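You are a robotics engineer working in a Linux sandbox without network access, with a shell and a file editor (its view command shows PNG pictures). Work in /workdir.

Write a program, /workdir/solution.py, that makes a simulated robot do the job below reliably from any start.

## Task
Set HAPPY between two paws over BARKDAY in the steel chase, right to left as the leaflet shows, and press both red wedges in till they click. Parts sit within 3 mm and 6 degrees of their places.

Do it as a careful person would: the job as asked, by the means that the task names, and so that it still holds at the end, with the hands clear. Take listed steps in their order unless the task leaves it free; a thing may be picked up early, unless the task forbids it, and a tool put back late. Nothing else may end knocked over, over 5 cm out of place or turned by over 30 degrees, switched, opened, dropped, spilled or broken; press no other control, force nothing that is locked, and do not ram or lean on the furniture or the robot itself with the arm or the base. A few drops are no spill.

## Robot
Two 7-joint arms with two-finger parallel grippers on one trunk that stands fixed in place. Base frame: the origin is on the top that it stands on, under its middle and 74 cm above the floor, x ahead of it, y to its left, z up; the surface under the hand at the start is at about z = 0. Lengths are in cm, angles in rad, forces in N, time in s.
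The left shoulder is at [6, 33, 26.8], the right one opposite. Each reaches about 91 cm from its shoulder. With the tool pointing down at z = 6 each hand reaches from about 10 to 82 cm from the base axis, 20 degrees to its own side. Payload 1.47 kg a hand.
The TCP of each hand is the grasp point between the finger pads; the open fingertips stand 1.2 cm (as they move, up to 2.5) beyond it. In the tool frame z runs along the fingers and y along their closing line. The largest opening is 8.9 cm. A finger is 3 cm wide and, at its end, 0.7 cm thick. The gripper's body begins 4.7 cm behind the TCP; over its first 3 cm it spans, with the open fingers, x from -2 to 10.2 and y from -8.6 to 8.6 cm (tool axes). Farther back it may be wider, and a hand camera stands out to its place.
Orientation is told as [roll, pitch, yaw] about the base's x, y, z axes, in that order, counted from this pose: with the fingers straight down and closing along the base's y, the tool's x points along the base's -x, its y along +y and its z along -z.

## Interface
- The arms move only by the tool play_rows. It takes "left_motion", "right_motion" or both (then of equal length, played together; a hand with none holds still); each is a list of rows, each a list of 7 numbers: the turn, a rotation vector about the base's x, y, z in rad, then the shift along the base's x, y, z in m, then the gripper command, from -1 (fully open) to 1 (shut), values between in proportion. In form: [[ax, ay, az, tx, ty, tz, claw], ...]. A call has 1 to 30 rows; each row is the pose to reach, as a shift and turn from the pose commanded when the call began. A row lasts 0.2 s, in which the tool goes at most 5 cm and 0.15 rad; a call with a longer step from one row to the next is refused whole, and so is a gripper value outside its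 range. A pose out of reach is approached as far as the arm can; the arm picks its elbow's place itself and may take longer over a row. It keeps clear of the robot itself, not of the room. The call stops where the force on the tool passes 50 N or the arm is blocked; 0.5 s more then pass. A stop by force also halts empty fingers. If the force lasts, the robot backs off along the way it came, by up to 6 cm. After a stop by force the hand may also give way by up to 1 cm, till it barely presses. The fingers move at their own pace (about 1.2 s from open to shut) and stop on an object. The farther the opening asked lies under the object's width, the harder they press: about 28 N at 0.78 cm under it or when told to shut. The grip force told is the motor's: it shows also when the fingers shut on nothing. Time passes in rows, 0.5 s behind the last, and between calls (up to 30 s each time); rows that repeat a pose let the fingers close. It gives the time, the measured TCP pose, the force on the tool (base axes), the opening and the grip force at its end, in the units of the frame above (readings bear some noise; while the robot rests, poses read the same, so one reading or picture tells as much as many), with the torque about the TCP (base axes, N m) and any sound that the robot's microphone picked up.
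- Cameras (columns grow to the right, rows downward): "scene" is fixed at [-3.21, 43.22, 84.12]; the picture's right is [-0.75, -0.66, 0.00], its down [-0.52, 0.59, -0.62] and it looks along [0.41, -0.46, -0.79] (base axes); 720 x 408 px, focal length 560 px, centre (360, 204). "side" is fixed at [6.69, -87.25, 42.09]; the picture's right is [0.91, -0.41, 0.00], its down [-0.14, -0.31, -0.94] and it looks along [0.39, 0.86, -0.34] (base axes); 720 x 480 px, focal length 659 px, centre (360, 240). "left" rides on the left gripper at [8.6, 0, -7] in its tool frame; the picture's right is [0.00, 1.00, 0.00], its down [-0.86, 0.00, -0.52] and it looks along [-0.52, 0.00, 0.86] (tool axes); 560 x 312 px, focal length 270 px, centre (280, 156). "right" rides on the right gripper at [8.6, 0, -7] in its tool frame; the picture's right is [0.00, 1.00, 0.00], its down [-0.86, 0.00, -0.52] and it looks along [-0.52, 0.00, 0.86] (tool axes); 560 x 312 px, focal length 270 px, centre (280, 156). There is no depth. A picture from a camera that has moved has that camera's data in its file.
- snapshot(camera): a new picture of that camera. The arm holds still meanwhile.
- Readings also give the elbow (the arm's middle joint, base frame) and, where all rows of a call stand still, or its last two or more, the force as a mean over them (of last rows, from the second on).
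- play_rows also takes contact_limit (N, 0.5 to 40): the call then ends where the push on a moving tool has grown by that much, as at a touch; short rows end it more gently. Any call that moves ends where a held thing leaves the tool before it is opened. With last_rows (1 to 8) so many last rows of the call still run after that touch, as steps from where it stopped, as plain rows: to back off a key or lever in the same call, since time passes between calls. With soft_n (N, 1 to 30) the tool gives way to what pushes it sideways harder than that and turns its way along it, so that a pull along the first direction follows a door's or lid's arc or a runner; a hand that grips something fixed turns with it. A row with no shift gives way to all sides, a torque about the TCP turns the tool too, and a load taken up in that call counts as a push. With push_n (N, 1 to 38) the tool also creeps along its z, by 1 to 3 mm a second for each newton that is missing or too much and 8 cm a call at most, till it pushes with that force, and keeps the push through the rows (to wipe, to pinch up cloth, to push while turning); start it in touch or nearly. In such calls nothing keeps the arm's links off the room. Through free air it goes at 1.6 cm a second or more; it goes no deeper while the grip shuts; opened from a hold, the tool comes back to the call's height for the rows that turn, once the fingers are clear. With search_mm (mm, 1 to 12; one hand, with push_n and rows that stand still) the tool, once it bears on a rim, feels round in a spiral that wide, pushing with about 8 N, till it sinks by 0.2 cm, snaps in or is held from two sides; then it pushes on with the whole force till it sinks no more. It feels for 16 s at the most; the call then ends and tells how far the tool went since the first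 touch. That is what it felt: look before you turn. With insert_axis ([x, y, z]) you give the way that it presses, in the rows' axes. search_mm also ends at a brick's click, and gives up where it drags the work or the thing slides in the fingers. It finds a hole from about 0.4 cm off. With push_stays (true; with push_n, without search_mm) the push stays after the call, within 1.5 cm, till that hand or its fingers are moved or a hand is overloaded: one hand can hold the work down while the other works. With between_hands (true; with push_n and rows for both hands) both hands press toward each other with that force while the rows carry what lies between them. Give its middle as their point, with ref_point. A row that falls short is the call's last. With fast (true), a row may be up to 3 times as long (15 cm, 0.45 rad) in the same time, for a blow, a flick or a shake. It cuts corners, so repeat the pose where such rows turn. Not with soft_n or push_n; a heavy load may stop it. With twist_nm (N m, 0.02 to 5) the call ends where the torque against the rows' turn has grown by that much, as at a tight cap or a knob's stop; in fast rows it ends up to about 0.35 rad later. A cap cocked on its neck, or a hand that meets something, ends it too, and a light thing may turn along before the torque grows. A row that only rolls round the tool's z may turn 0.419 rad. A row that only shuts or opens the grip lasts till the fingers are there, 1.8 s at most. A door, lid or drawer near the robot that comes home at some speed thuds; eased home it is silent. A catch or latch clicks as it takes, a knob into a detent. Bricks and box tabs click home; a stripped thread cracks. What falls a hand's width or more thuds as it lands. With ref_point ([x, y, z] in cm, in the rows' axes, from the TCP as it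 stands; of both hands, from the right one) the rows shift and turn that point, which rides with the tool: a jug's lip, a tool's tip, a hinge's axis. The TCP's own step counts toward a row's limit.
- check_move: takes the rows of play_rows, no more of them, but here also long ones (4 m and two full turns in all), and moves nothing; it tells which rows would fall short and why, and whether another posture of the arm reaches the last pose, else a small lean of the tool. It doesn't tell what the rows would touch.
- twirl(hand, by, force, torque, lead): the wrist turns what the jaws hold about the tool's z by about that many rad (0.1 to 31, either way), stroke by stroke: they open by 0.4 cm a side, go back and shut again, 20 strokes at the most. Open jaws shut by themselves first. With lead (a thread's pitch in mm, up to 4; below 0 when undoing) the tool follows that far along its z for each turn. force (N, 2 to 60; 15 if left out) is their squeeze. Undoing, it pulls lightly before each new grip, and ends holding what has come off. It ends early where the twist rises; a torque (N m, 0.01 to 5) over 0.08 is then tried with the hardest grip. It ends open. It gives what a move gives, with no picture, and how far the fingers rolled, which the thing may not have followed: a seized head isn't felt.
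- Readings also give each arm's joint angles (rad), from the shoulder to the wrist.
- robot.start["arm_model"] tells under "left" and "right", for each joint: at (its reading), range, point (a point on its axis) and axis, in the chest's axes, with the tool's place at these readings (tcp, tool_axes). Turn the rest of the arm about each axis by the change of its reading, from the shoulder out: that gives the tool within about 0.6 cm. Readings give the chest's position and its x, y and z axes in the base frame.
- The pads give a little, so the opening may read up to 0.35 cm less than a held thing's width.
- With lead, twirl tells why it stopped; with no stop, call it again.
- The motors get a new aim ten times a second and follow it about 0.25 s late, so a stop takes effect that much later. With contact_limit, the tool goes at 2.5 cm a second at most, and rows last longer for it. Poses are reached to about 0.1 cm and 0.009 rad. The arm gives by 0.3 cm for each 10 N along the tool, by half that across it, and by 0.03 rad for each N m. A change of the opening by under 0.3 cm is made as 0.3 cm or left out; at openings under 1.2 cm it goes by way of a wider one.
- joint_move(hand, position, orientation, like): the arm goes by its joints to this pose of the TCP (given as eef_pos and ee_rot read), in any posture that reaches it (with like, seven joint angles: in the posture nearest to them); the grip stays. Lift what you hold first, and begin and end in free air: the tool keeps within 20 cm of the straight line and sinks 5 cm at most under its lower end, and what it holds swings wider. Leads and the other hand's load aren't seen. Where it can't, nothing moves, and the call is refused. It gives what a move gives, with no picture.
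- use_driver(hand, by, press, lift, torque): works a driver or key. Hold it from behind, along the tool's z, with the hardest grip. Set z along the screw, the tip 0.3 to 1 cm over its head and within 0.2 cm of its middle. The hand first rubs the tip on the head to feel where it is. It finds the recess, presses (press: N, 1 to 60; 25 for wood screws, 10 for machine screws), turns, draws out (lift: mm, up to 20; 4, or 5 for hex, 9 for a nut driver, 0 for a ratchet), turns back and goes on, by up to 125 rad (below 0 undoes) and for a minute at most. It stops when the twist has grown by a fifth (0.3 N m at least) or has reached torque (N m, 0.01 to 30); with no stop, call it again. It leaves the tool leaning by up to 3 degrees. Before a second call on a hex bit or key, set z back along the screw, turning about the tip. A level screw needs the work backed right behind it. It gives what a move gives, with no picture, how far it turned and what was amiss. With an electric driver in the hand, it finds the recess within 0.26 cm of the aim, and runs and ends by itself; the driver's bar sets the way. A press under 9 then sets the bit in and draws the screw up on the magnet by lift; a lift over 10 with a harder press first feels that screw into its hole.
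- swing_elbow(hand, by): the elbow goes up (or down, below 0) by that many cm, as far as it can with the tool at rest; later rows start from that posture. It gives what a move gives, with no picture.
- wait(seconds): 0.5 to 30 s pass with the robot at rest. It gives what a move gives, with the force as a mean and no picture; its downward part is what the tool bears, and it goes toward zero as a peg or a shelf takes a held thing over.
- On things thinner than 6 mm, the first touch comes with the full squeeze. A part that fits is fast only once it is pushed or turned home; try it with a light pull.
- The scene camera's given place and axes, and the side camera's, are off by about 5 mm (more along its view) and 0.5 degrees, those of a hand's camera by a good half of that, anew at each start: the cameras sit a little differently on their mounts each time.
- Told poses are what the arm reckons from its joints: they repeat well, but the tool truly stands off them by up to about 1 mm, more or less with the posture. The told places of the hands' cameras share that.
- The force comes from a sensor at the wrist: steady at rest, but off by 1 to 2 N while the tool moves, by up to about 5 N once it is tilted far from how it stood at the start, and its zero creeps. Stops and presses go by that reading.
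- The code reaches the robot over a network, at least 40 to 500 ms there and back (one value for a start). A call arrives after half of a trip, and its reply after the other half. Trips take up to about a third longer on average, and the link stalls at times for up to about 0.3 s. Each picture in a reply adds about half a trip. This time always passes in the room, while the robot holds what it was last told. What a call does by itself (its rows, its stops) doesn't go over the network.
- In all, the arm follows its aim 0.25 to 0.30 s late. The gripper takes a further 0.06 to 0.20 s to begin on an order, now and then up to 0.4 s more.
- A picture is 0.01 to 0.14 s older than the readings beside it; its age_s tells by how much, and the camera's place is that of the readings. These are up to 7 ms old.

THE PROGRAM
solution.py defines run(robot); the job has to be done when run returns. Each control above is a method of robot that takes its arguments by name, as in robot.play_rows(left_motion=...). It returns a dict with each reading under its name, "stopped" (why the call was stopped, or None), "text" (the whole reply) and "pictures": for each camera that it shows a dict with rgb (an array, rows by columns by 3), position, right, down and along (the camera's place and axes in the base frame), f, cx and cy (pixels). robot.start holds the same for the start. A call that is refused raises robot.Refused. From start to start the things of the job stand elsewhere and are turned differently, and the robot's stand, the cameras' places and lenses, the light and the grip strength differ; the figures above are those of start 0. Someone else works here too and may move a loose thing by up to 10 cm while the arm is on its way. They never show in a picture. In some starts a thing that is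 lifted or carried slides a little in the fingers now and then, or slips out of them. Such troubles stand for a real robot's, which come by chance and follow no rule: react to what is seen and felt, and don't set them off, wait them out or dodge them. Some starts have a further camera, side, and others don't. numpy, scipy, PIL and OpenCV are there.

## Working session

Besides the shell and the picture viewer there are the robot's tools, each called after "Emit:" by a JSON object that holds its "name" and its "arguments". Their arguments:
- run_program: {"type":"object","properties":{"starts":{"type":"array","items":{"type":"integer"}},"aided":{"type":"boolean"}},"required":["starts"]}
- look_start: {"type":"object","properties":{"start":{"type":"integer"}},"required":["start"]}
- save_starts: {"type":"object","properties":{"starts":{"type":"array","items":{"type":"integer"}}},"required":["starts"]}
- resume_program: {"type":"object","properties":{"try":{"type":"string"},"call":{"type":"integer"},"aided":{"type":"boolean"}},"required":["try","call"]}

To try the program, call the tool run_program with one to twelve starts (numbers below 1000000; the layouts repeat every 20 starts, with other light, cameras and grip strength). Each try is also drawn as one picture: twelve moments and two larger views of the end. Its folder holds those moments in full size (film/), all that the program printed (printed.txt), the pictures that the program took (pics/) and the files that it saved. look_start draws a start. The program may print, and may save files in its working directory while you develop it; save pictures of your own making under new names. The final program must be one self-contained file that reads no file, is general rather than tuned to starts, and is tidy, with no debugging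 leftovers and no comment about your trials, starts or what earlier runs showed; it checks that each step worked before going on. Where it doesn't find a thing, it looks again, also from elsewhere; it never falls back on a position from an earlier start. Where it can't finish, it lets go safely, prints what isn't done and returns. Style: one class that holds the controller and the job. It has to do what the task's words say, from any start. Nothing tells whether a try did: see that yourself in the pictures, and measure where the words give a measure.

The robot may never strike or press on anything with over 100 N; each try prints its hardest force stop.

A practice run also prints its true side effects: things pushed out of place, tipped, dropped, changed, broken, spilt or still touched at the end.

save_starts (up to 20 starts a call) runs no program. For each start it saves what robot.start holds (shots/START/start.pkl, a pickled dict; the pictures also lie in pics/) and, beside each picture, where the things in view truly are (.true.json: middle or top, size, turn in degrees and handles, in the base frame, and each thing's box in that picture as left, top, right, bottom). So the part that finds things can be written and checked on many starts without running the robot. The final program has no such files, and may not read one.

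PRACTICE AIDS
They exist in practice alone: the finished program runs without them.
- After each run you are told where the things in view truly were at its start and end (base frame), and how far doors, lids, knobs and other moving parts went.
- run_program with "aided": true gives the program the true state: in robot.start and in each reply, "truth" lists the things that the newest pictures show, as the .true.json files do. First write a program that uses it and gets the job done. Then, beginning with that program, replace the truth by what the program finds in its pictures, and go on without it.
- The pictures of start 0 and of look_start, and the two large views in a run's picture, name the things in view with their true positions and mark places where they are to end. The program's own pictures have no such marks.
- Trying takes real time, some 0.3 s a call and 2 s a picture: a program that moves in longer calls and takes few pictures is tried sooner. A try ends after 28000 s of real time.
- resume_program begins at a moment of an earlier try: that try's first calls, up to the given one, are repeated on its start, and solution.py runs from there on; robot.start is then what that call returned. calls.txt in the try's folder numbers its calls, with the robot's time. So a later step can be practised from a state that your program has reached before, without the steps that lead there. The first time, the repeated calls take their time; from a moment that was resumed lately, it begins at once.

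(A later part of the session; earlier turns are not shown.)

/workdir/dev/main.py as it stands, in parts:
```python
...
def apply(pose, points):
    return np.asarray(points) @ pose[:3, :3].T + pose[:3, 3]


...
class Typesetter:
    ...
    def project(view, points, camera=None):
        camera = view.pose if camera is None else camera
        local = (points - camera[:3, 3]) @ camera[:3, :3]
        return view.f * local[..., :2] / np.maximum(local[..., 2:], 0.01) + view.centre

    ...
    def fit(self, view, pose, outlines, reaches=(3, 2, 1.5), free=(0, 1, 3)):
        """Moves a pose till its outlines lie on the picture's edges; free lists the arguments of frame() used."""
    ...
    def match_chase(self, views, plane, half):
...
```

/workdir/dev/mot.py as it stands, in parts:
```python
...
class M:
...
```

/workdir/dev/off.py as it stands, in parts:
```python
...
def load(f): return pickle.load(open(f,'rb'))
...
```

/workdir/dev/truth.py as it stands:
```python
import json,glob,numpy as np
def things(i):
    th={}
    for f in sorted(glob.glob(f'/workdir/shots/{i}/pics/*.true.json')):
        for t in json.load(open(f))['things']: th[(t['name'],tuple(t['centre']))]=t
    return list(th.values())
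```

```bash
            tool = link @ arm.tool
            error = np.r_[(pose[:3, 3] - tool[:3, 3]) / 30, turn(tool, pose), -angles[2]]
            if np.abs(error).max() < 1e-3:
                margins = np.array([0.1, 0.1, 0, 0.05, 0.8, 0.1, 0.15])
                inside = np.all((angles > arm.limits[:, 0] + margins) & (angles < arm.limits[:, 1] - margins))
                bent = angles[3] > 0.9 and angles[5] > 0.08
                return angles if inside and bent and abs(twist - np.pi) < np.pi - 0.22 else None
            jacobian = np.vstack([np.cross(axes, tool[:3, 3] - points).T / 30, np.transpose(axes), np.eye(7)[2]])
            step = np.linalg.solve(jacobian.T @ jacobian + 1e-4 * np.eye(7), jacobian.T @ error)
            angles = angles + step * min(1, 0.4 / np.abs(step).max())
        return None

    def rest_pose(self, hand):
        return self.unpolar(hand, [25, 0.5 * SIDE[hand], 30, np.pi, 0, 0, 0])

    # ------------------------------------------------------------------ room to move

    @staticmethod
    def hand_points(opening):
        """Points on the skin of a hand, in its own frame."""
        reach = opening / 2
        fingers = [(x, side * (reach + y), rise - FINGERTIP) for x in np.linspace(-1.5, 1.5, 5) for side in (1, -1)
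                   for rise in (0, 0.7, 1.4, 2.5, 4, 6) for y in (0, 0.72 + 0.45 * max(rise - 0.7, 0))]
        body = product((-2.2, 2.2), (-reach - 4.2, 0, reach + 4.2), (4.7, 8))
        camera = product((-10.2, -7), (-2.2, 2.2), (4.7, 8))
        wrist = [(5 * np.cos(a), 5 * np.sin(a), z) for a in np.arange(8) * np.pi / 4 for z in (9, 14, 20, 26)]
        return np.array([*fingers, *body, *camera, *wrist])

    def solids(self, but=None):
        """The known things as boxes: pose of the middle and half size."""
        boxes = [(frame(z=11.5), (10.3, 3.5, 2.8)), (frame(z=20), (5, 5, 20))]
        boxes += [(case, (*CASE_HALF, CASE_TOP)) for case in self.cases]
        boxes += [(piece.pose, piece.half) for piece in self.stock if piece is not but]
        if self.chase is not None:
            boxes.append((self.chase, (*CHASE_HALF, CHASE_TOP)))
            boxes += [(self.chase @ slot.seen, slot.half) for slot in self.slots if slot.seen is not None]
        return boxes

    @staticmethod
    def cells(points):
        """Row and column of the map under each point."""
        size = 2 * np.array(MAP_HALF) * MAP_SCALE
        index = np.clip((points[:, :2] - MAP_CENTRE + MAP_HALF) * MAP_SCALE, 0, size - 1).astype(int)
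        return index[:, 1], index[:, 0]

    @staticmethod
    def gap_to(boxes, points):
        """Distance of each point from the nearest box, below zero inside one."""
        gaps = np.full(len(points), np.inf)
        for pose, half in boxes:
            out = np.abs((points - pose[:3, 3]) @ pose[:3, :3]) - half
            gaps = np.minimum(gaps, np.linalg.norm(np.maximum(out, 0), axis=1) + np.minimum(out.max(axis=1), 0))
        return gaps

    def clearance(self, hand, poses, opening, but=None):
        """The least gap between the hand, at any of these poses, and everything else."""
        skin = self.hand_points(opening)
        points = np.vstack([apply(pose, skin) for pose in poses])
        gaps = [self.gap_to(self.solids(but), points), points[:, 2] - self.terrain[self.cells(points)]]
        for name, arm in self.arms.items():
            gaps.append(np.linalg.norm(points[:, :2] - arm.column, axis=1) - np.where(points[:, 2] > 18, 9.5, 7.5))
            if name != hand:
                gaps.append(np.linalg.norm(points - apply(self.rest_pose(name), [0, 0, 10]), axis=1) - 14)
        return min(gap.min() for gap in gaps)

    def possible(self, hand, poses, opening, but=None):
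        return (self.clearance(hand, poses, opening, but) > 0.05
                and all(self.joints(hand, pose) is not None for pose in poses))

    def map_table(self, views):
        """Notes where the mat is bare, and bounds the height of whatever else stands on it by a steep slope."""
        for view in views:
            self.mat_seen |= self.flatten(view, frame(*MAP_CENTRE), MAP_HALF, MAP_SCALE, "mat")[0] > 0.5
        rows, columns = np.indices(self.mat_seen.shape).reshape(2, -1)
        ground = np.c_[(np.c_[columns, rows] + 0.5) / MAP_SCALE + MAP_CENTRE - MAP_HALF, np.zeros(len(rows))]
        low = self.mat_seen | (self.gap_to(self.solids(), ground) < 3).reshape(self.mat_seen.shape)
        inside = cv2.distanceTransform(np.uint8(~low), cv2.DIST_L2, 5) / MAP_SCALE
        self.terrain = np.clip(1.7 * (inside - 1), 0, 25)

    # ------------------------------------------------------------------ moving

    def play(self, poses, **guards):
        """Moves the working hand through the poses. Returns False where a guard ended the move."""
        arm = self.arm
        for first in range(0, len(poses), 25):
            start, part = arm.aim, poses[first:first + 25]
            claw = 1 - 2 * arm.opening / FULL_OPENING
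            rows = [[*turn(start, pose), *(pose[:3, 3] - start[:3, 3]) / 100, claw] for pose in part]
            self.state = self.robot.play_rows(**{f"{self.hand}_motion": np.array(rows).tolist()}, **guards)
            self.clicked |= "snap" in self.state["text"] or "click" in self.state["text"]
            now, stopped = self.measured(), self.state["stopped"]
            distance, angle = apart(now, part[-1])
            arm.aim = part[-1]
            if stopped and "row's line" in stopped:
                way = part[-1][:3, 3] - start[:3, 3]
                arm.aim = frame(*way * (way @ (now[:3, 3] - start[:3, 3])) / max(way @ way, 1e-9)) @ start
                return False
            if stopped or distance > 1.8 or angle > 0.1:
                arm.aim = now
                raise RuntimeError(stopped or "the arm fell short")
        return True

    def straight(self, goal, step=2.5, **guards):
        start = self.arm.aim
        distance, angle = apart(start, goal)
        count = int(max(1, np.ceil(distance / step), np.ceil(angle / 0.11)))
        poses = [frame(*start[:3, 3] + (goal - start)[:3, 3] * k / count) for k in range(1, count + 1)]
        for k, pose in enumerate(poses, 1):
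            pose[:3, :3] = Rotation.from_rotvec(turn(start, goal) * k / count).as_matrix() @ start[:3, :3]
        return self.play([*poses, goal], **guards)

    def shift(self, offset, **options):
        return self.straight(frame(*offset) @ self.arm.aim, **options)

    def rise(self, height=CARRY_HEIGHT):
        if self.arm.aim[2, 3] < height - 0.1:
            self.shift([0, 0, height - self.arm.aim[2, 3]], step=1.5)

    def route(self, goal, lift):
        """Poses of a swing round the column that keeps the wrist within its turn, lifted on the way."""
        a, b = self.polar(self.hand, self.arm.aim), self.polar(self.hand, goal)
        top = np.eye(7)[2] * lift
        corners = [a, a + top, b + top, b] if lift else [a, b]
        values = []
        for a, b in zip(corners, corners[1:]):
            way = b - a
            length = np.linalg.norm([way[0], way[1] * max(a[0], b[0]), way[2]])
            angle = abs(way[1] + way[3]) + np.linalg.norm(way[4:])
            count = int(max(np.ceil(length / 3), np.ceil(angle / 0.11), 1)) + 1
            pace = np.minimum(2, np.minimum(np.arange(count) + 1, count - np.arange(count)))
            values += [a + way * share for share in np.cumsum(pace) / pace.sum()]
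        return [self.unpolar(self.hand, value) for value in values]

    def travel(self, goal):
        """Takes the working hand through free air to a pose, by the lowest route that is clear."""
        routes = [self.route(goal, lift) for lift in (0, 4, 10, 18)]
        room = [self.clearance(self.hand, poses, self.arm.opening, self.load) for poses in routes]
        poses = routes[int(np.argmax(np.minimum(room, 1.0)))]
        self.play([*poses, goal])
        # The aim is only known by reckoning, so it is drawn toward the readings whenever the hand is free.
        aim, now = self.arm.aim, self.measured()
        self.arm.aim = frame(*aim[:3, 3] + 0.3 * (now - aim)[:3, 3])
        self.arm.aim[:3, :3] = Rotation.from_rotvec(0.3 * turn(aim, now)).as_matrix() @ aim[:3, :3]

    def feed(self, offset, limit, enough=0.0):
        """Moves gently by offset, easing off where it only rubs. Returns how far short a firm touch left it.

        A touch within enough of the end is taken as firm.
        """
        way = np.array(offset) / np.linalg.norm(offset)
        left, idle = np.linalg.norm(offset), self.force
        for _ in range(5):
            start = self.arm.aim[:3, 3]
            if self.shift(way * left, step=0.2 if abs(way[2]) > 0.5 else 0.1, contact_limit=limit):
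                return 0.0
            gone = way @ (self.arm.aim[:3, 3] - start)
            left -= gone
            if left < enough or gone < 0.06:
                break
            push = self.force - idle
            push[2] = 0
            self.shift(np.clip((push - way * (way @ push)) / SIDE_STIFFNESS, -0.2, 0.2))
        return left

    def set_opening(self, opening):
        self.arm.opening = opening
        self.play([self.arm.aim])

    def reset_posture(self):
        """Brings the working arm to its rest pose with the elbow straight up."""
        goal = self.rest_pose(self.hand)
        self.state = self.robot.joint_move(
            hand=self.hand, position=goal[:3, 3].tolist(), orientation=[0.0, 0.0, float(heading(goal))],
            like=self.joints(self.hand, goal).tolist())
        self.arm.aim = goal

    def park(self):
        self.rise()
        if apart(self.arm.aim, self.rest_pose(self.hand))[0] > 1:
            self.travel(self.rest_pose(self.hand))
        if abs(self.state[f"{self.hand}_joint angles"][2]) > 0.3:
            self.reset_posture()

    def use(self, hand):
        """Makes a hand the working one; the other rests out of the way."""
        if hand != self.hand or abs(self.state[f"{hand}_joint angles"][2]) > 1.0:
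            self.park()
        self.hand = hand

    def wake(self):
        for hand in SIDE:
            self.hand = hand
            values = self.polar(hand, self.arm.aim)
            self.rise(33)
            self.straight(self.unpolar(hand, [min(values[0], 32), values[1], self.arm.aim[2, 3], *values[3:]]))
        for hand in SIDE:
            self.hand = hand
            self.reset_posture()

    # ------------------------------------------------------------------ looking round

    @staticmethod
    def vantage(point, yaw, distance, pitch=0.31):
        """The pose of a hand whose camera has the point in the middle of what its fingers leave open."""
        ray = np.array([np.sin(0.31), 0, -np.cos(0.31)])
        return frame(*point, yaw, pitch) @ frame(*-(CAMERA_IN_HAND + distance * ray))

    def nearest_hand(self, point):
        return min(SIDE, key=lambda hand: np.linalg.norm(point[:2] - self.arms[hand].column))

    def view_of(self, point, yaws, distance):
        """A picture of a point by the working hand, from the first of the yaws that it can take."""
        for farther, yaw, pitch in product((0, 6, 12), yaws, (0.31, 0.0)):
            pose = self.vantage(point, yaw, distance + farther, pitch)
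            if self.possible(self.hand, [pose], self.arm.opening + 2, self.load):
                self.travel(pose)
                return self.look()
        return None

    def broadside(self, pose):
        """Yaws of the working hand that lay a pose's x axis across the picture, or nearly; the best first."""
        twist = self.polar(self.hand, self.arm.aim)[3]
        sides = sorted((np.pi / 2, -np.pi / 2), key=lambda k: abs(self.polar(self.hand, pose @ frame(yaw=k))[3] - twist))
        return [heading(pose) + side + skew for skew in (0, 0.4, -0.4, 0.9, -0.9) for side in sides]

    def survey(self):
        """Finds the chase and the two cases from above, with more views for as long as one is missing."""
        views = []
        for x, y in ((28, 13), (30, 26), (38, 8), (22, 4)):
            for hand in sorted(SIDE, key=lambda hand: hand != self.hand):
                self.use(hand)
                self.set_opening(FULL_OPENING)
                pose = frame(x, y * SIDE[hand], 38, pitch=0.35)
                if self.joints(hand, pose) is None:
                    pose = frame(x, y * SIDE[hand], 38, -0.7 * SIDE[hand], 0.35)
                self.travel(pose)
                views.append(self.look())
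            chase = self.match_chase(views, frame(*MAP_CENTRE), MAP_HALF)
            self.cases = self.match_cases(views)
            if chase.score > 0.7 and len(self.cases) == 2:
                break
        if chase.score < 0.5:
            raise RuntimeError("the chase is not to be seen")
        self.chase = chase.pose
        self.map_table(views)

    def calibrate(self):
        """Finds how the working hand's camera really sits, from views of the chase from all round."""
        self.set_opening(4.0)
        shots = []
        start = self.polar(self.hand, self.chase)[1]
        rounds = [(0.6, 24, 0), (1.6, 17, 5), (2.6, 26, 0), (3.7, 17, 5), (4.7, 24, 0), (5.7, 17, 5)]
        if self.polar(self.hand, self.arm.aim)[3] > np.pi:
            rounds.reverse()
        for twist, distance, along in rounds:
            side = -np.sign(np.cos(start + twist - heading(self.chase)))
            point = apply(self.chase, [along * side, 0, CHASE_TOP])
            view = self.view_of(point, [start + twist + k for k in (0, 0.3, -0.3)], distance)
            pose = view and self.spot_chase(view, self.chase)
            if pose is not None:
                shots.append((view, pose))
                self.chase = pose
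        if not self.solve_mount(shots):
            raise RuntimeError(f"the views of the {self.hand} camera do not agree")

    def solve_mount(self, shots):
        """Fits the camera's mount and one pose of the chase to all the shots; False if they disagree."""
        if len(shots) < 4:
            return False
        spread = np.array([0.3, 0.3, 0.3, 0.01, 0.01, 0.01])
        base, values = shots[-1][1], np.zeros(9)
        poses = [pose for _, pose in shots]

        def chase(values):
            return base @ frame(values[6], values[7], yaw=values[8])

        def errors(values):
            mount, pose = frame(*values[:6]), chase(values)
            return np.concatenate([0.5 * self.misfit(view, pose, found, view.told @ mount)
                                   for (view, _), found in zip(shots, edges)] + [values[:6] / spread])

        for _ in range(3):
            edges = [[self.find_edges(view, pose, outline, 1.5) for outline in self.chase_outline]
                     for (view, _), pose in zip(shots, poses)]
            values = least_squares(errors, values, x_scale=np.r_[spread, 0.3, 0.3, 0.01], max_nfev=60).x
            for view, _ in shots:
                view.pose = view.told @ frame(*values[:6])
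            poses = [chase(values)] * len(shots)
        poses = [self.fit_chase(view, chase(values)) for view, _ in shots]
        if any(pose is None or apart(pose, chase(values))[0] > 0.12 for pose in poses):
            return False
        self.mounts[self.hand], self.chase = frame(*values[:6]), chase(values)
        return True

    def read_case(self, case):
        """The pieces in a case, row by row, from as many views as it takes to see all of it."""
        self.use(self.nearest_hand(case[:3, 3]))
        corners = apply(case, [[x, y, POCKET_FLOOR + TYPE_HEIGHT] for x in np.linspace(-9.8, 9.8, 7)
                               for y in (-4.4, 4.4)])
        hidden, pieces = np.ones(len(corners), bool), []
        for _ in range(3):
            view = self.view_of(corners[hidden].mean(axis=0), self.broadside(case), 24)
            if view is None:
                break
            yaws = np.radians([side + k for side in (0, 180) for k in (-4, 0, 4)])
            found = self.read(view, case @ frame(z=POCKET_FLOOR), CASE_HALF, yaws)
            pieces += [new for new in found if all(apart(new.pose, piece.pose)[0] > 1.5 for piece in pieces)]
            pixels = self.project(view, corners).astype(np.float32)[None]
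            hidden &= cv2.remap(view.layers["open"], pixels, None, cv2.INTER_LINEAR)[0] < 1
            if not hidden.any():
                break
        # Faces that look alike upside down stand the way that the others in their case do.
        alike = ("H", "O", WEDGE)
        ahead = sum((piece.pose[:3, 0] for piece in pieces if piece.name not in alike), 0.1 * case[:3, 0])
        for piece in pieces:
            if piece.name in alike and piece.pose[:3, 0] @ ahead < 0:
                piece.pose = piece.pose @ frame(yaw=np.pi)
        local = np.linalg.inv(case)
        return sorted(pieces, key=lambda piece: ((local @ piece.pose)[1, 3] < 0, (local @ piece.pose)[0, 3]))

    def take_stock(self):
        order = sorted(range(len(self.cases)), key=lambda k: self.nearest_hand(self.cases[k][:3, 3]) != self.hand)
        found = {k: self.read_case(self.cases[k]) for k in order}
        self.stock = [piece for k in sorted(found) for piece in found[k]]

    def find_chase(self):
        """Looks the chase up again with the working hand, from farther away each time."""
        for distance in (26, 36, 42):
            view = self.view_of(self.chase[:3, 3], self.broadside(self.chase), distance)
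            pose = view and self.spot_chase(view, self.chase)
            if pose is not None:
                self.chase = pose
                self.map_table([view])
                return view
        raise RuntimeError("the chase is not where it was")

    # ------------------------------------------------------------------ planning

    def setting_grip(self, piece, flip):
        """The hand's pose in the frame of a piece that it sets: flush with its leading side, well off its foot."""
        return frame(piece.half[0] - FINGER_HALF_WIDTH - 0.15, 0, GRIP_ABOVE_FOOT + FINGERTIP - piece.half[2], flip)

    @staticmethod
    def above(pose, height=CARRY_HEIGHT):
        return frame(z=max(height - pose[2, 3], 2.5)) @ pose

    def outlook(self, slot, grip):
        """The pose over a slot, moved along the line till the camera sees the marks at the near end."""
        local = self.above(slot.place @ grip)
        side = -np.sign(local[0, 0])
        local[0, 3] = side * max(side * local[0, 3], 3.0)
        return self.chase @ local

    def can_set(self, hand, piece, slot, grip):
        seat = self.chase @ frame(-0.1) @ slot.place @ grip
        return self.possible(hand, [seat, frame(*-0.5 * self.chase[:3, 0]) @ seat, self.outlook(slot, grip)],
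                             DEPTH + 1, piece)

    def plan_setting(self, piece, slot):
        """The best hand and grip that take a piece straight to its slot, or None."""
        if piece.pose[2, 2] < 0.97:
            return None
        plans = []
        for hand, flip in product(SIDE, (0, np.pi)):
            grip = self.setting_grip(piece, flip)
            ends = [self.polar(hand, pose @ grip) for pose in (piece.pose, self.chase @ slot.place)]
            cost = (max(end[0] for end in ends) / 8 + abs(ends[0][3] - ends[1][3]) + (hand != self.hand)
                    + sum(max(0, abs(end[3] - np.pi) - 2.4) for end in ends) * 3)
            plans.append(Record(cost=cost, hand=hand, piece=piece, grip=grip, width=DEPTH, goal=None))
        for plan in sorted(plans, key=lambda plan: plan.cost):
            pose = piece.pose @ plan.grip
            if (self.possible(plan.hand, [pose, self.above(pose)], DEPTH + 1, piece)
                    and self.can_set(plan.hand, piece, slot, plan.grip)):
                return plan
        return None

    def free_spots(self, piece):
        """Places on the bare mat with room all round, the nearest to the piece and the chase first."""
        room = cv2.distanceTransform(np.uint8(self.mat_seen), cv2.DIST_L2, 5) / MAP_SCALE
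        spots = np.array([(x, y, 1.0) for x in range(10, 56, 3) for y in range(-54, 55, 3)])
        room = np.minimum(room[self.cells(spots)], self.gap_to(self.solids(piece), spots))
        cost = sum(np.linalg.norm(spots - pose[:3, 3], axis=1) for pose in (piece.pose, self.chase))
        cost -= 4 * np.minimum(room, 7)
        return [spots[k, :2] for k in np.argsort(cost) if room[k] > 3.5]

    def holds(self, piece):
        """All the ways to take a piece as it lies, the least leaning first."""
        plans = []
        up = int(np.abs(piece.pose[2, :3]).argmax())
        for lean, axis, sign in product(np.radians([0, 12, -12, 22, -22, 30, -30]), (1, 0, 2), (1, -1)):
            if axis == up:
                continue
            square = np.eye(4)
            square[:3, 1], square[:3, 2] = sign * np.eye(3)[axis], np.sign(piece.pose[2, up]) * np.eye(3)[up]
            square[:3, 0] = np.cross(square[:3, 1], square[:3, 2])
            tips = 0.85 - piece.half[up] + FINGER_HALF_WIDTH * abs(np.sin(lean))
            grip = square @ frame(z=tips, pitch=lean) @ frame(z=FINGERTIP)
            pose, width = piece.pose @ grip, 2 * piece.half[axis]
            for hand in sorted(SIDE, key=lambda hand: self.polar(hand, pose)[0]):
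                if self.possible(hand, [pose, self.above(pose)], width + 0.9, piece):
                    plans.append(Record(hand=hand, piece=piece, grip=grip, width=width, goal=None))
        return plans

    def plan_relay(self, piece, slot):
        """A way to stand a piece on the mat so that it can be set from there, or None."""
        holds = self.holds(piece)
        for spot in self.free_spots(piece)[:60] if holds else []:
            for spin in (0, 0.6, -0.6, 1.2, -1.2, 2.0, -2.0, np.pi):
                goal = frame(*spot, piece.half[2], heading(piece.pose) + spin)
                stock, stood = self.stock, Record(name=piece.name, half=piece.half, pose=goal)
                self.stock = [other for other in stock if other is not piece]
                settable = self.plan_setting(stood, slot)
                self.stock = stock
                for plan in holds[:8] if settable else []:
                    pose = goal @ plan.grip
                    if self.possible(plan.hand, [pose, self.above(pose)], plan.width + 0.9, piece):
                        plan.goal = goal
                        return plan
        return None

    def plan(self, slot):
        for piece in self.stock:
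            plan = piece.name == slot.name and (self.plan_setting(piece, slot) or self.plan_relay(piece, slot))
            if plan:
                return plan
        raise RuntimeError(f"no {slot.name} is in sight and within reach")

    # ------------------------------------------------------------------ handling a piece

    def holding(self):
        return abs(self.state[f"{self.hand}_opening"] - self.load.width) < 0.35

    def check_load(self):
        if not self.holding():
            raise RuntimeError(f"the {self.load.name} is no longer between the fingers")

    def pick(self, plan):
        piece = plan.piece
        self.use(plan.hand)
        self.arm.opening = plan.width + (1.1 if plan.width == DEPTH else 0.9)
        self.travel(self.above(piece.pose @ plan.grip))
        seen = self.spot(self.look(), piece, piece.pose)
        if seen is None or seen.name != piece.name:
            raise RuntimeError(f"the {piece.name} is not where it was")
        piece.pose = seen.pose
        pose = piece.pose @ plan.grip
        self.travel(frame(z=2.2) @ pose)
        if self.feed([0, 0, -2.2], 5) > 0.15:
            raise RuntimeError(f"the fingers met something over the {piece.name}")
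        self.set_opening(0)
        self.stock.remove(piece)
        self.load, piece.width, piece.grip = piece, plan.width, plan.grip
        self.check_load()
        self.straight(self.above(self.arm.aim), step=1.2)
        self.check_load()

    def release(self):
        piece, self.load = self.load, None
        self.set_opening(piece.width + 0.9)
        self.straight(self.above(self.arm.aim), step=1.5)
        return piece

    def put_down(self, goal):
        pose = goal @ self.load.grip
        self.travel(self.above(pose))
        self.check_load()
        self.straight(frame(z=1.5) @ pose)
        self.feed([0, 0, -2.0], 4, enough=2.0)
        piece = self.release()
        piece.pose = goal
        self.stock.insert(0, piece)

    def insert(self, slot):
        """Lowers the held piece into the channel, slides it up to its neighbour and checks that it stands there."""
        piece = self.load
        self.travel(self.outlook(slot, piece.grip))
        view = self.look()
        self.check_load()
        pose = self.fit_chase(view, self.chase)
        if pose is None or apart(pose, self.chase)[0] > 1:
            raise RuntimeError("the chase is not where it was")
        self.chase = pose

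        gap = 0.0 if slot.name == WEDGE else 0.45
        seat = self.chase @ frame(-gap) @ slot.place @ piece.grip
        self.travel(frame(z=4.5) @ seat)
        self.straight(frame(z=2.9) @ seat)
        self.check_load()
        high = self.feed([0, 0, -3.3], 6, enough=0.62) - 0.4
        if high > 0.5:
            raise RuntimeError(f"the {piece.name} does not go into the channel")
        if gap:
            self.shift([0, 0, 0.06])
            self.feed(self.chase[:3, 0] * (gap + 0.8), 4, enough=0.92)
        self.release()

        seen = self.spot(self.look(), piece, self.chase @ slot.place)
        if seen is None or seen.name != slot.name:
            raise RuntimeError(f"the {piece.name} is not seen in its place")
        slot.seen = np.linalg.inv(self.chase) @ seen.pose

    def lock(self, slot):
        """Presses a wedge down with the shut fingertips till it clicks."""
        top = CHANNEL_FLOOR + WEDGE_HEIGHT + FINGERTIP
        options = [(hand, frame(slot.place[0, 3] - back, slot.place[1, 3], top, yaw))
                   for back, yaws in ((0.25, (np.pi / 2, -np.pi / 2)), (1.1, (0, np.pi)))
                   for hand in sorted(SIDE, key=lambda hand: hand != self.hand) for yaw in yaws]
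        for hand, local in options:
            if self.possible(hand, [self.chase @ frame(z=0.4) @ local, self.above(self.chase @ local)], 0):
                break
        else:
            raise RuntimeError("a wedge is out of reach")
        self.use(hand)
        self.find_chase()
        self.arm.opening = 0
        self.travel(self.above(self.chase @ local))
        self.straight(frame(z=1.2) @ self.chase @ local)
        idle = self.force[2]
        self.feed([0, 0, -1.6], 3, enough=1.6)
        for _ in range(20):
            self.shift([0, 0, -0.1])
            push = self.force[2] - idle
            if push > 41 or (self.clicked and push > 10):
                break
        self.arm.aim = self.arm.aim.copy()
        self.rise()
        slot.locked = self.clicked
        if not slot.locked:
            raise RuntimeError("a wedge did not click")

    # ------------------------------------------------------------------ the job

    def advance(self, slot):
        """One step toward a filled slot."""
        if slot.seen is not None:
            self.lock(slot)
            return
        plan = self.plan(slot)
        self.clicked = False
        self.pick(plan)
        if plan.goal is None:
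            self.insert(slot)
        else:
            self.put_down(plan.goal)

    def open_slots(self):
        return [slot for slot in self.slots if slot.seen is None or (slot.name == WEDGE and not slot.locked)]

    def work(self):
        self.wake()
        self.survey()
        for hand in sorted(SIDE, key=lambda hand: hand != self.hand):
            self.use(hand)
            self.calibrate()
        self.take_stock()
        while self.open_slots():
            self.advance(self.open_slots()[0])
        self.park()


def run(robot):
    Typesetter(robot).work()
E
cat > dev/off.py <<'E'
"""offline helpers: fake robot + views from saved pkl"""
import sys,pickle,glob,time; sys.path.insert(0,'/workdir/dev')
import numpy as np, main
from main import *
from truth import things
from PIL import Image
np.set_printoptions(precision=2,suppress=True,linewidth=190)
def load(f): return pickle.load(open(f,'rb'))
def setter(i): return Typesetter(Record(start=load(f'/workdir/shots/{i%20}/start.pkl')))
def view(t,f):
    d=load(f) if isinstance(f,str) else f; t.state=d['last']; t.hand=d['hand'] if d['hand'] in SIDE else t.hand; return t.develop(d['hand'],d['pic'])
def xyy(p): return np.r_[p[:3,3],np.degrees(heading(p))]
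def chase_truth(i):
    ch=[x for x in things(i%20) if 'chase' in x['name']][0]; return frame(*ch['centre'][:2],0,np.radians(ch['yaw']))
E
cat > tmp/t6.py <<'E'
from off import *
G,X,A=load('tmp/G1.pkl')
for i in (0,1,2,9,10,15):
    t=setter(i); d=f'runs/008_start{i}'; fs=sorted(glob.glob(d+'/*survey.pkl')); t0=time.time()
    V=[view(t,f) for f in (fs[1],fs[3])]
    c=t.match_chase(V,frame(*MAP_CENTRE),MAP_HALF); ct=chase_truth(i)
    cs=t.match(V,frame(*MAP_CENTRE,CASE_TOP),MAP_HALF,[({"wood": 1.0}, *t.border(CASE_HALF))],np.radians(np.arange(-180,0,3)))
    print(i,'chase',round(c.score,2),xyy(np.linalg.inv(ct)@c.pose),'cases',[(round(x.score,2),xyy(x.pose)) for x in cs],round(time.time()-t0,1))
    t.chase=c.pose; t.cases=t.match_cases(V)
    for h in SIDE:
        shots=[]; t.chase=c.pose; t0=time.time()
        for f in sorted(glob.glob(d+'/*chase.pkl')):
            if load(f)['hand']!=h: continue
            v=view(t,f); p=t.spot_chase(v,t.chase)
            if p is None: print('   none',f); continue
            shots.append((v,p))
        ok=t.solve_mount(shots)
        print('  ',h,ok,len(shots),'chase',xyy(np.linalg.inv(ct)@t.chase),'mount',t.mounts.get(h,np.eye(4))[:3,3],'b2',X[i,h][:3],'spread',np.array([apart(t.fit(v,t.chase,t.chase_outline)[0],t.chase)[0] for v,p in shots]),round(time.time()-t0,1))
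        case=t.cases[0 if h=='left' else 1]
        f=[f for f in sorted(glob.glob(d+'/*tray.pkl')) if load(f)['hand']==h]
        for f in (f[0],f[-1]):
            v=view(t,f); t0=time.time()
            P=t.read(v,case@frame(z=POCKET_FLOOR),CASE_HALF,np.radians([s+k for s in (0,180) for k in (-4,0,4)]))
            L=np.linalg.inv(case); P.sort(key=lambda p:((L@p.pose)[1,3]<0,(L@p.pose)[0,3]))
            T=things(i); err=[min(np.linalg.norm(p.pose[:2,3]-x['centre'][:2]) for x in T) for p in P]
            print('      ',' '.join(f'{p.name[:3]}:{p.score:.2f}/{p.fit:.2f}/{e:.2f}' for p,e in zip(P,err)),round(time.time()-t0,1))
E
PYTHONPATH=dev python3 tmp/t6.py
```

```text
Traceback (most recent call last):
  File "/workdir/tmp/t6.py", line 1, in <module>
    from off import *
  File "/workdir/dev/off.py", line 3, in <module>
    import numpy as np, main
  File "/workdir/dev/main.py", line 11, in <module>
    import cv2
ModuleNotFoundError: No module named 'cv2'
```

```bash
cd /workdir; echo $PYTHONPATH; PYTHONPATH=dev:$PYTHONPATH python3 tmp/t6.py
```

```text
0 chase 1.17 [ 0.01 -0.07  0.   -1.  ] cases [(0.78, array([ 33.17,  19.83,   0.  , -93.  ])), (0.69, array([ 36.5 , -30.83,   0.  , -69.  ])), (0.35, array([ 40.5 , -41.17,   0.  , -69.  ]))] 3.4
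   left True 8 chase [ 0.07 -0.05  0.    0.51] mount [-0.19  0.02 -0.01] b2 [-0.16  0.08 -0.01] spread [0.03 0.01 0.03 0.   0.01 0.   0.   0.02] 1.5
       O:0.93/0.90/4.08 B:0.93/1.00/0.17 paw:0.91/1.00/0.12 E:0.91/1.00/4.14 P:0.89/1.00/0.15 wed:0.75/1.00/0.08 0.4
       Y:0.94/1.00/0.13 O:0.93/0.97/4.10 B:0.91/1.00/0.18 paw:0.91/1.00/0.14 A:0.95/0.98/0.16 K:0.90/0.97/0.12 E:0.93/1.00/4.15 P:0.92/1.00/0.17 wed:0.81/1.00/0.11 A:0.87/1.00/0.13 0.5
   right True 8 chase [-0.1  -0.09  0.    0.52] mount [ 0.08 -0.1   0.38] b2 [0.07 0.01 0.39] spread [0.01 0.02 0.03 0.01 0.02 0.01 0.02 0.01] 3.9
       P:0.91/0.76/0.16 W:0.91/0.94/4.07 A:0.91/0.97/0.16 F:0.91/1.00/4.14 R:0.91/0.88/0.05 Y:0.86/1.00/0.14 wed:0.71/1.00/4.33 0.4
       D:0.93/1.00/0.12 P:0.90/0.97/0.17 W:0.92/0.97/4.06 A:0.92/0.97/0.15 H:0.94/1.00/0.09 paw:0.91/0.97/0.10 R:0.90/0.95/0.06 wed:0.69/1.00/4.31 0.4
1 chase 1.39 [-0.05 -0.05  0.   -0.  ] cases [(0.77, array([ 35.83, -24.17,   0.  , -69.  ])), (0.7, array([ 34.17,  29.5 ,   0.  , -75.  ])), (0.31, array([ 31.83, -13.83,   0.  , -69.  ]))] 3.1
   left True 7 chase [ 0.11 -0.01  0.    0.56] mount [-0.01  0.04  0.11] b2 [-0.01  0.11  0.14] spread [0.02 0.02 0.02 0.03 0.01 0.01 0.01] 1.4
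       O:0.90/0.96/4.20 B:0.89/1.00/0.03 paw:0.91/0.92/0.07 E:0.90/1.00/4.15 P:0.90/1.00/0.07 wed:0.76/1.00/0.04 A:0.91/0.95/0.08 0.4
       Y:0.91/1.00/0.03 O:0.92/0.96/4.18 B:0.91/1.00/0.05 paw:0.89/1.00/0.11 A:0.95/1.00/0.08 K:0.90/0.97/0.06 P:0.91/1.00/0.09 wed:0.84/1.00/0.03 A:0.94/0.98/0.11 0.4
   none runs/008_start1/027_chase.pkl
   right True 6 chase [ 0.05 -0.05  0.    0.4 ] mount [ 0.09  0.3  -0.35] b2 [ 0.08  0.35 -0.26] spread [0.03 0.05 0.04 0.01 0.03 0.01] 2.9
       P:0.91/1.00/0.07 W:0.93/0.97/4.18 A:0.93/1.00/0.08 paw:0.91/1.00/0.03 F:0.93/1.00/4.20 R:0.92/1.00/0.02 Y:0.87/1.00/0.05 wed:0.70/1.00/4.22 0.3
       D:0.94/1.00/0.07 P:0.89/1.00/0.08 W:0.93/0.99/4.20 A:0.94/1.00/0.10 H:0.93/1.00/0.06 paw:0.92/1.00/0.04 R:0.93/1.00/0.05 wed:0.66/1.00/4.22 0.4
2 chase 1.33 [ 0.15  0.12  0.   -2.  ] cases [(0.79, array([ 34.5,   6.5,   0. , -69. ])), (0.57, array([  39.17,  -44.17,    0.  , -102.  ])), (0.27, array([ 37.83, -55.17,   0.  , -96.  ]))] 3.2
   none runs/008_start2/009_chase.pkl
   none runs/008_start2/010_chase.pkl
   left True 6 chase [ 0.1  -0.03  0.   -0.03] mount [ 0.1  -0.13  0.34] b2 [ 0.08 -0.12  0.37] spread [0.02 0.01 0.01 0.   0.01 0.01] 4.1
       Y:0.90/0.98/0.12 O:0.89/1.00/4.11 B:0.93/1.00/0.04 paw:0.92/1.00/0.06 A:0.95/1.00/0.04 E:0.91/1.00/4.12 P:0.94/1.00/0.06 wed:0.95/1.00/0.07 0.3
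       Y:0.95/1.00/0.11 O:0.90/0.92/4.13 B:0.89/1.00/0.03 paw:0.91/1.00/0.04 A:0.94/1.00/0.05 K:0.91/0.99/0.08 P:0.93/1.00/0.04 wed:0.82/1.00/0.04 A:0.96/0.98/0.04 0.3
   none runs/008_start2/026_chase.pkl
   none runs/008_start2/031_chase.pkl
   right True 6 chase [-0.02  0.15  0.   -0.33] mount [ 0.03  0.11 -0.32] b2 [-0.11  0.22 -0.21] spread [0.01 0.01 0.02 0.02 0.03 0.01] 3.9
       D:0.95/1.00/0.11 P:0.92/0.95/0.16 W:0.93/0.95/4.14 A:0.95/1.00/0.10 H:0.84/0.96/0.14 F:0.94/1.00/4.10 R:0.93/1.00/0.12 Y:0.95/1.00/0.07 0.4
       D:0.91/1.00/0.13 P:0.87/1.00/0.16 W:0.89/0.98/4.09 A:0.94/1.00/0.12 H:0.94/1.00/0.13 paw:0.94/1.00/0.08 F:0.67/1.00/4.07 R:0.92/1.00/0.15 wed:0.65/1.00/4.27 0.4
9 chase 1.52 [0.3  0.14 0.   1.  ] cases [(0.8, array([ 31.17,  28.17,   0.  , -93.  ])), (0.68, array([  37.5 ,  -28.17,    0.  , -114.  ])), (0.31, array([ 30.5 ,  17.17,   0.  , -93.  ]))] 3.1
   left True 8 chase [0.03 0.16 0.   0.46] mount [-0.05 -0.    0.04] b2 [-0.01  0.05  0.09] spread [0.03 0.04 0.03 0.03 0.03 0.01 0.03 0.03] 1.4
       O:0.91/0.96/4.15 B:0.93/1.00/0.16 paw:0.90/1.00/0.12 E:0.94/1.00/4.18 P:0.91/1.00/0.16 wed:0.76/1.00/0.10 A:0.91/0.97/0.16 0.4
       Y:0.94/1.00/0.15 O:0.90/0.90/4.14 B:0.90/1.00/0.14 paw:0.90/1.00/0.10 A:0.95/0.98/0.15 K:0.92/0.97/0.15 E:0.93/1.00/4.17 P:0.88/1.00/0.14 wed:0.83/1.00/0.07 A:0.96/1.00/0.14 0.4
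   none runs/008_start9/028_chase.pkl
   right True 7 chase [0.15 0.03 0.   0.49] mount [-0.03 -0.15 -0.54] b2 [-0.02 -0.03 -0.41] spread [0.02 0.04 0.04 0.07 0.01 0.02 0.01] 2.1
       D:0.85/1.00/0.05 P:0.91/0.95/0.13 W:0.92/0.95/4.11 A:0.89/0.97/0.12 H:0.63/0.88/0.20 F:0.91/1.00/4.10 R:0.91/1.00/0.10 Y:0.94/1.00/0.06 0.4
       D:0.93/1.00/0.04 P:0.88/1.00/0.09 W:0.90/1.00/4.13 A:0.93/1.00/0.08 H:0.93/1.00/0.13 paw:0.93/1.00/0.11 R:0.91/1.00/0.09 wed:0.70/1.00/4.24 0.4
10 chase 1.2 [-0.03  0.27  0.   -0.  ] cases [(0.79, array([ 36.17, -28.17,   0.  , -81.  ])), (0.78, array([ 33.17,  20.17,   0.  , -78.  ])), (0.29, array([ 34.17, -17.17,   0.  , -81.  ]))] 3.3
   left True 6 chase [-0.16  0.04  0.    0.4 ] mount [0.22 0.04 0.12] b2 [0.25 0.13 0.19] spread [0.   0.03 0.03 0.02 0.03 0.02] 1.9
       O:0.93/0.96/4.10 B:0.93/1.00/0.10 paw:0.92/0.92/0.18 E:0.92/1.00/4.10 P:0.93/1.00/0.12 wed:0.77/1.00/0.13 0.4
       Y:0.93/0.98/0.16 O:0.92/0.97/4.13 B:0.93/1.00/0.10 paw:0.93/1.00/0.18 A:0.96/0.98/0.19 K:0.93/0.93/0.14 E:0.64/0.60/4.24 P:0.92/1.00/0.10 wed:0.83/1.00/0.13 A:0.95/1.00/0.14 0.4
   none runs/008_start10/026_chase.pkl
   none runs/008_start10/030_chase.pkl
   right True 5 chase [0.08 0.15 0.   0.51] mount [ 0.01  0.07 -0.23] b2 [-0.02  0.14 -0.15] spread [0.02 0.02 0.01 0.03 0.02] 2.8
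       D:0.89/1.00/0.14 P:0.93/1.00/0.19 W:0.92/0.97/4.16 A:0.95/1.00/0.20 H:0.84/0.95/0.15 F:0.95/1.00/4.18 R:0.93/1.00/0.16 Y:0.96/1.00/0.22 0.4
       D:0.94/1.00/0.15 P:0.90/1.00/0.19 W:0.90/1.00/4.16 A:0.94/0.98/0.22 H:0.94/1.00/0.17 paw:0.94/1.00/0.18 R:0.93/1.00/0.17 wed:0.66/1.00/4.23 0.4
15 chase 1.58 [-0.02 -0.21  0.   -1.  ] cases [(0.85, array([  34.5,   14.5,    0. , -117. ])), (0.72, array([ 33.17, -35.5 ,   0.  , -93.  ])), (0.31, array([ 33.5, -24.5,   0. , -93. ]))] 3.2
   none runs/008_start15/011_chase.pkl
   left True 6 chase [ 0.11 -0.04  0.   -0.56] mount [-0.06 -0.09  0.31] b2 [-0.1  -0.01  0.33] spread [0.02 0.01 0.03 0.01 0.02 0.01] 3.2
       O:0.91/0.81/4.17 B:0.92/1.00/0.07 paw:0.89/0.68/0.05 E:0.91/1.00/4.09 P:0.90/1.00/0.14 wed:0.79/1.00/0.13 A:0.88/0.90/0.17 0.5
       Y:0.92/0.94/0.04 O:0.91/0.88/4.17 B:0.93/0.90/0.07 paw:0.90/1.00/0.09 A:0.94/0.94/0.11 K:0.86/0.93/0.10 P:0.91/0.69/0.10 wed:0.85/1.00/0.12 A:0.92/0.88/0.15 0.4
   none runs/008_start15/027_chase.pkl
   none runs/008_start15/030_chase.pkl
   right True 4 chase [-0.12 -0.14  0.   -0.4 ] mount [-0.04 -0.07  0.27] b2 [-0.04  0.02  0.28] spread [0.01 0.03 0.01 0.  ] 2.5
       P:0.91/0.76/0.08 W:0.89/0.91/4.12 A:0.93/0.97/0.08 paw:0.74/1.00/0.13 F:0.93/1.00/4.09 R:0.92/0.91/0.10 Y:0.91/1.00/0.11 wed:0.70/1.00/4.08 0.4
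       D:0.92/1.00/0.21 P:0.87/1.00/0.13 W:0.87/0.96/4.12 A:0.95/0.92/0.10 H:0.94/1.00/0.10 paw:0.93/0.99/0.13 R:0.91/0.99/0.15 wed:0.67/1.00/4.10 0.4
```

```bash
cd /workdir; cat >> dev/off.py <<'E'
def overlay(t,v,rgb,items,s=1):
    im=cv2.resize(np.clip(rgb*1.3,0,255).astype(np.uint8),None,fx=s,fy=s,interpolation=cv2.INTER_CUBIC)
    for pose,ols in items:
        for o in ols:
            for u in t.project(v,apply(pose,o.points)):
                if np.abs(u).max()<2000: cv2.circle(im,tuple(np.round((u+.5)*s-.5).astype(int).tolist()),0,(255,255,0),-1)
    return im
def sheet(ims,cols,out='/workdir/tmp/a.png'):
    h=max(i.shape[0] for i in ims); w=max(i.shape[1] for i in ims); M=np.zeros((h*((len(ims)+cols-1)//cols),w*cols,3),np.uint8)
    for k,i in enumerate(ims): M[k//cols*h:k//cols*h+i.shape[0],k%cols*w:k%cols*w+i.shape[1]]=i
    Image.fromarray(M).save(out)
E
cat > tmp/t7.py <<'E'
from off import *
ims=[]
for i,n in ((1,27),(2,9),(2,10),(2,26),(2,31),(9,28),(10,26),(10,30),(15,11),(15,27),(15,30)):
    t=setter(i); f=f'runs/008_start{i}/{n:03d}_chase.pkl'; v=view(t,f); ct=chase_truth(i)
    m=t.match_chase([v],ct,(28,28)); p,E=t.fit(v,m.pose,t.chase_outline,reaches=(5,3,2,1.5))
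    print(i,n,round(m.score,2),xyy(np.linalg.inv(ct)@m.pose),xyy(np.linalg.inv(ct)@p),[(e.hits,e.shown) for e in E])
    ims.append(overlay(t,v,load(f)['pic']['rgb'],[(p,t.chase_outline)]))
sheet(ims,3)
E
export PYTHONPATH=dev:$PYTHONPATH; python3 tmp/t7.py
```

```text
1 27 1.02 [-0.17 -0.17  0.    0.  ] [-0.05 -0.18  0.    0.11] [(23, 85), (25, 25), (11, 25), (6, 28), (0, 0)]
2 9 0.93 [ 0.17 -0.17  0.   -0.  ] [ 0.18 -0.04  0.    0.43] [(13, 73), (17, 25), (24, 25), (12, 28), (0, 0)]
2 10 0.5 [ 0.17  0.17  0.   -0.  ] [ 0.43  0.09  0.   -1.04] [(28, 78), (0, 0), (0, 0), (0, 0), (30, 30)]
2 26 0.9 [-0.5   0.17  0.   -0.  ] [-0.53  0.16  0.   -0.13] [(37, 63), (0, 25), (9, 25), (28, 28), (17, 20)]
2 31 0.56 [ 0.17  0.17  0.   -0.  ] [ 0.18  0.22  0.   -0.32] [(47, 78), (11, 25), (0, 0), (0, 0), (0, 0)]
9 28 0.92 [ 0.17 -0.17  0.    0.  ] [0.48 0.15 0.   0.61] [(24, 58), (12, 25), (25, 25), (4, 28), (0, 0)]
10 26 0.99 [-0.17  0.17  0.   -0.  ] [0.05 0.25 0.   0.59] [(15, 76), (25, 25), (25, 25), (9, 28), (0, 0)]
10 30 0.89 [ 0.17  0.17  0.   -0.  ] [0.1  0.1  0.   0.26] [(18, 61), (8, 25), (7, 25), (28, 28), (30, 30)]
15 11 0.96 [ 0.17 -0.17  0.    0.  ] [ 0.08  0.01  0.   -0.48] [(6, 63), (17, 25), (25, 25), (15, 28), (0, 0)]
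15 27 1.03 [-0.17 -0.17  0.    0.  ] [-0.12 -0.13  0.   -0.3 ] [(29, 89), (17, 25), (24, 25), (15, 28), (0, 0)]
15 30 1.05 [-0.17 -0.17  0.    0.  ] [-0.06 -0.12  0.   -0.41] [(18, 58), (10, 25), (8, 25), (25, 28), (28, 30)]
```

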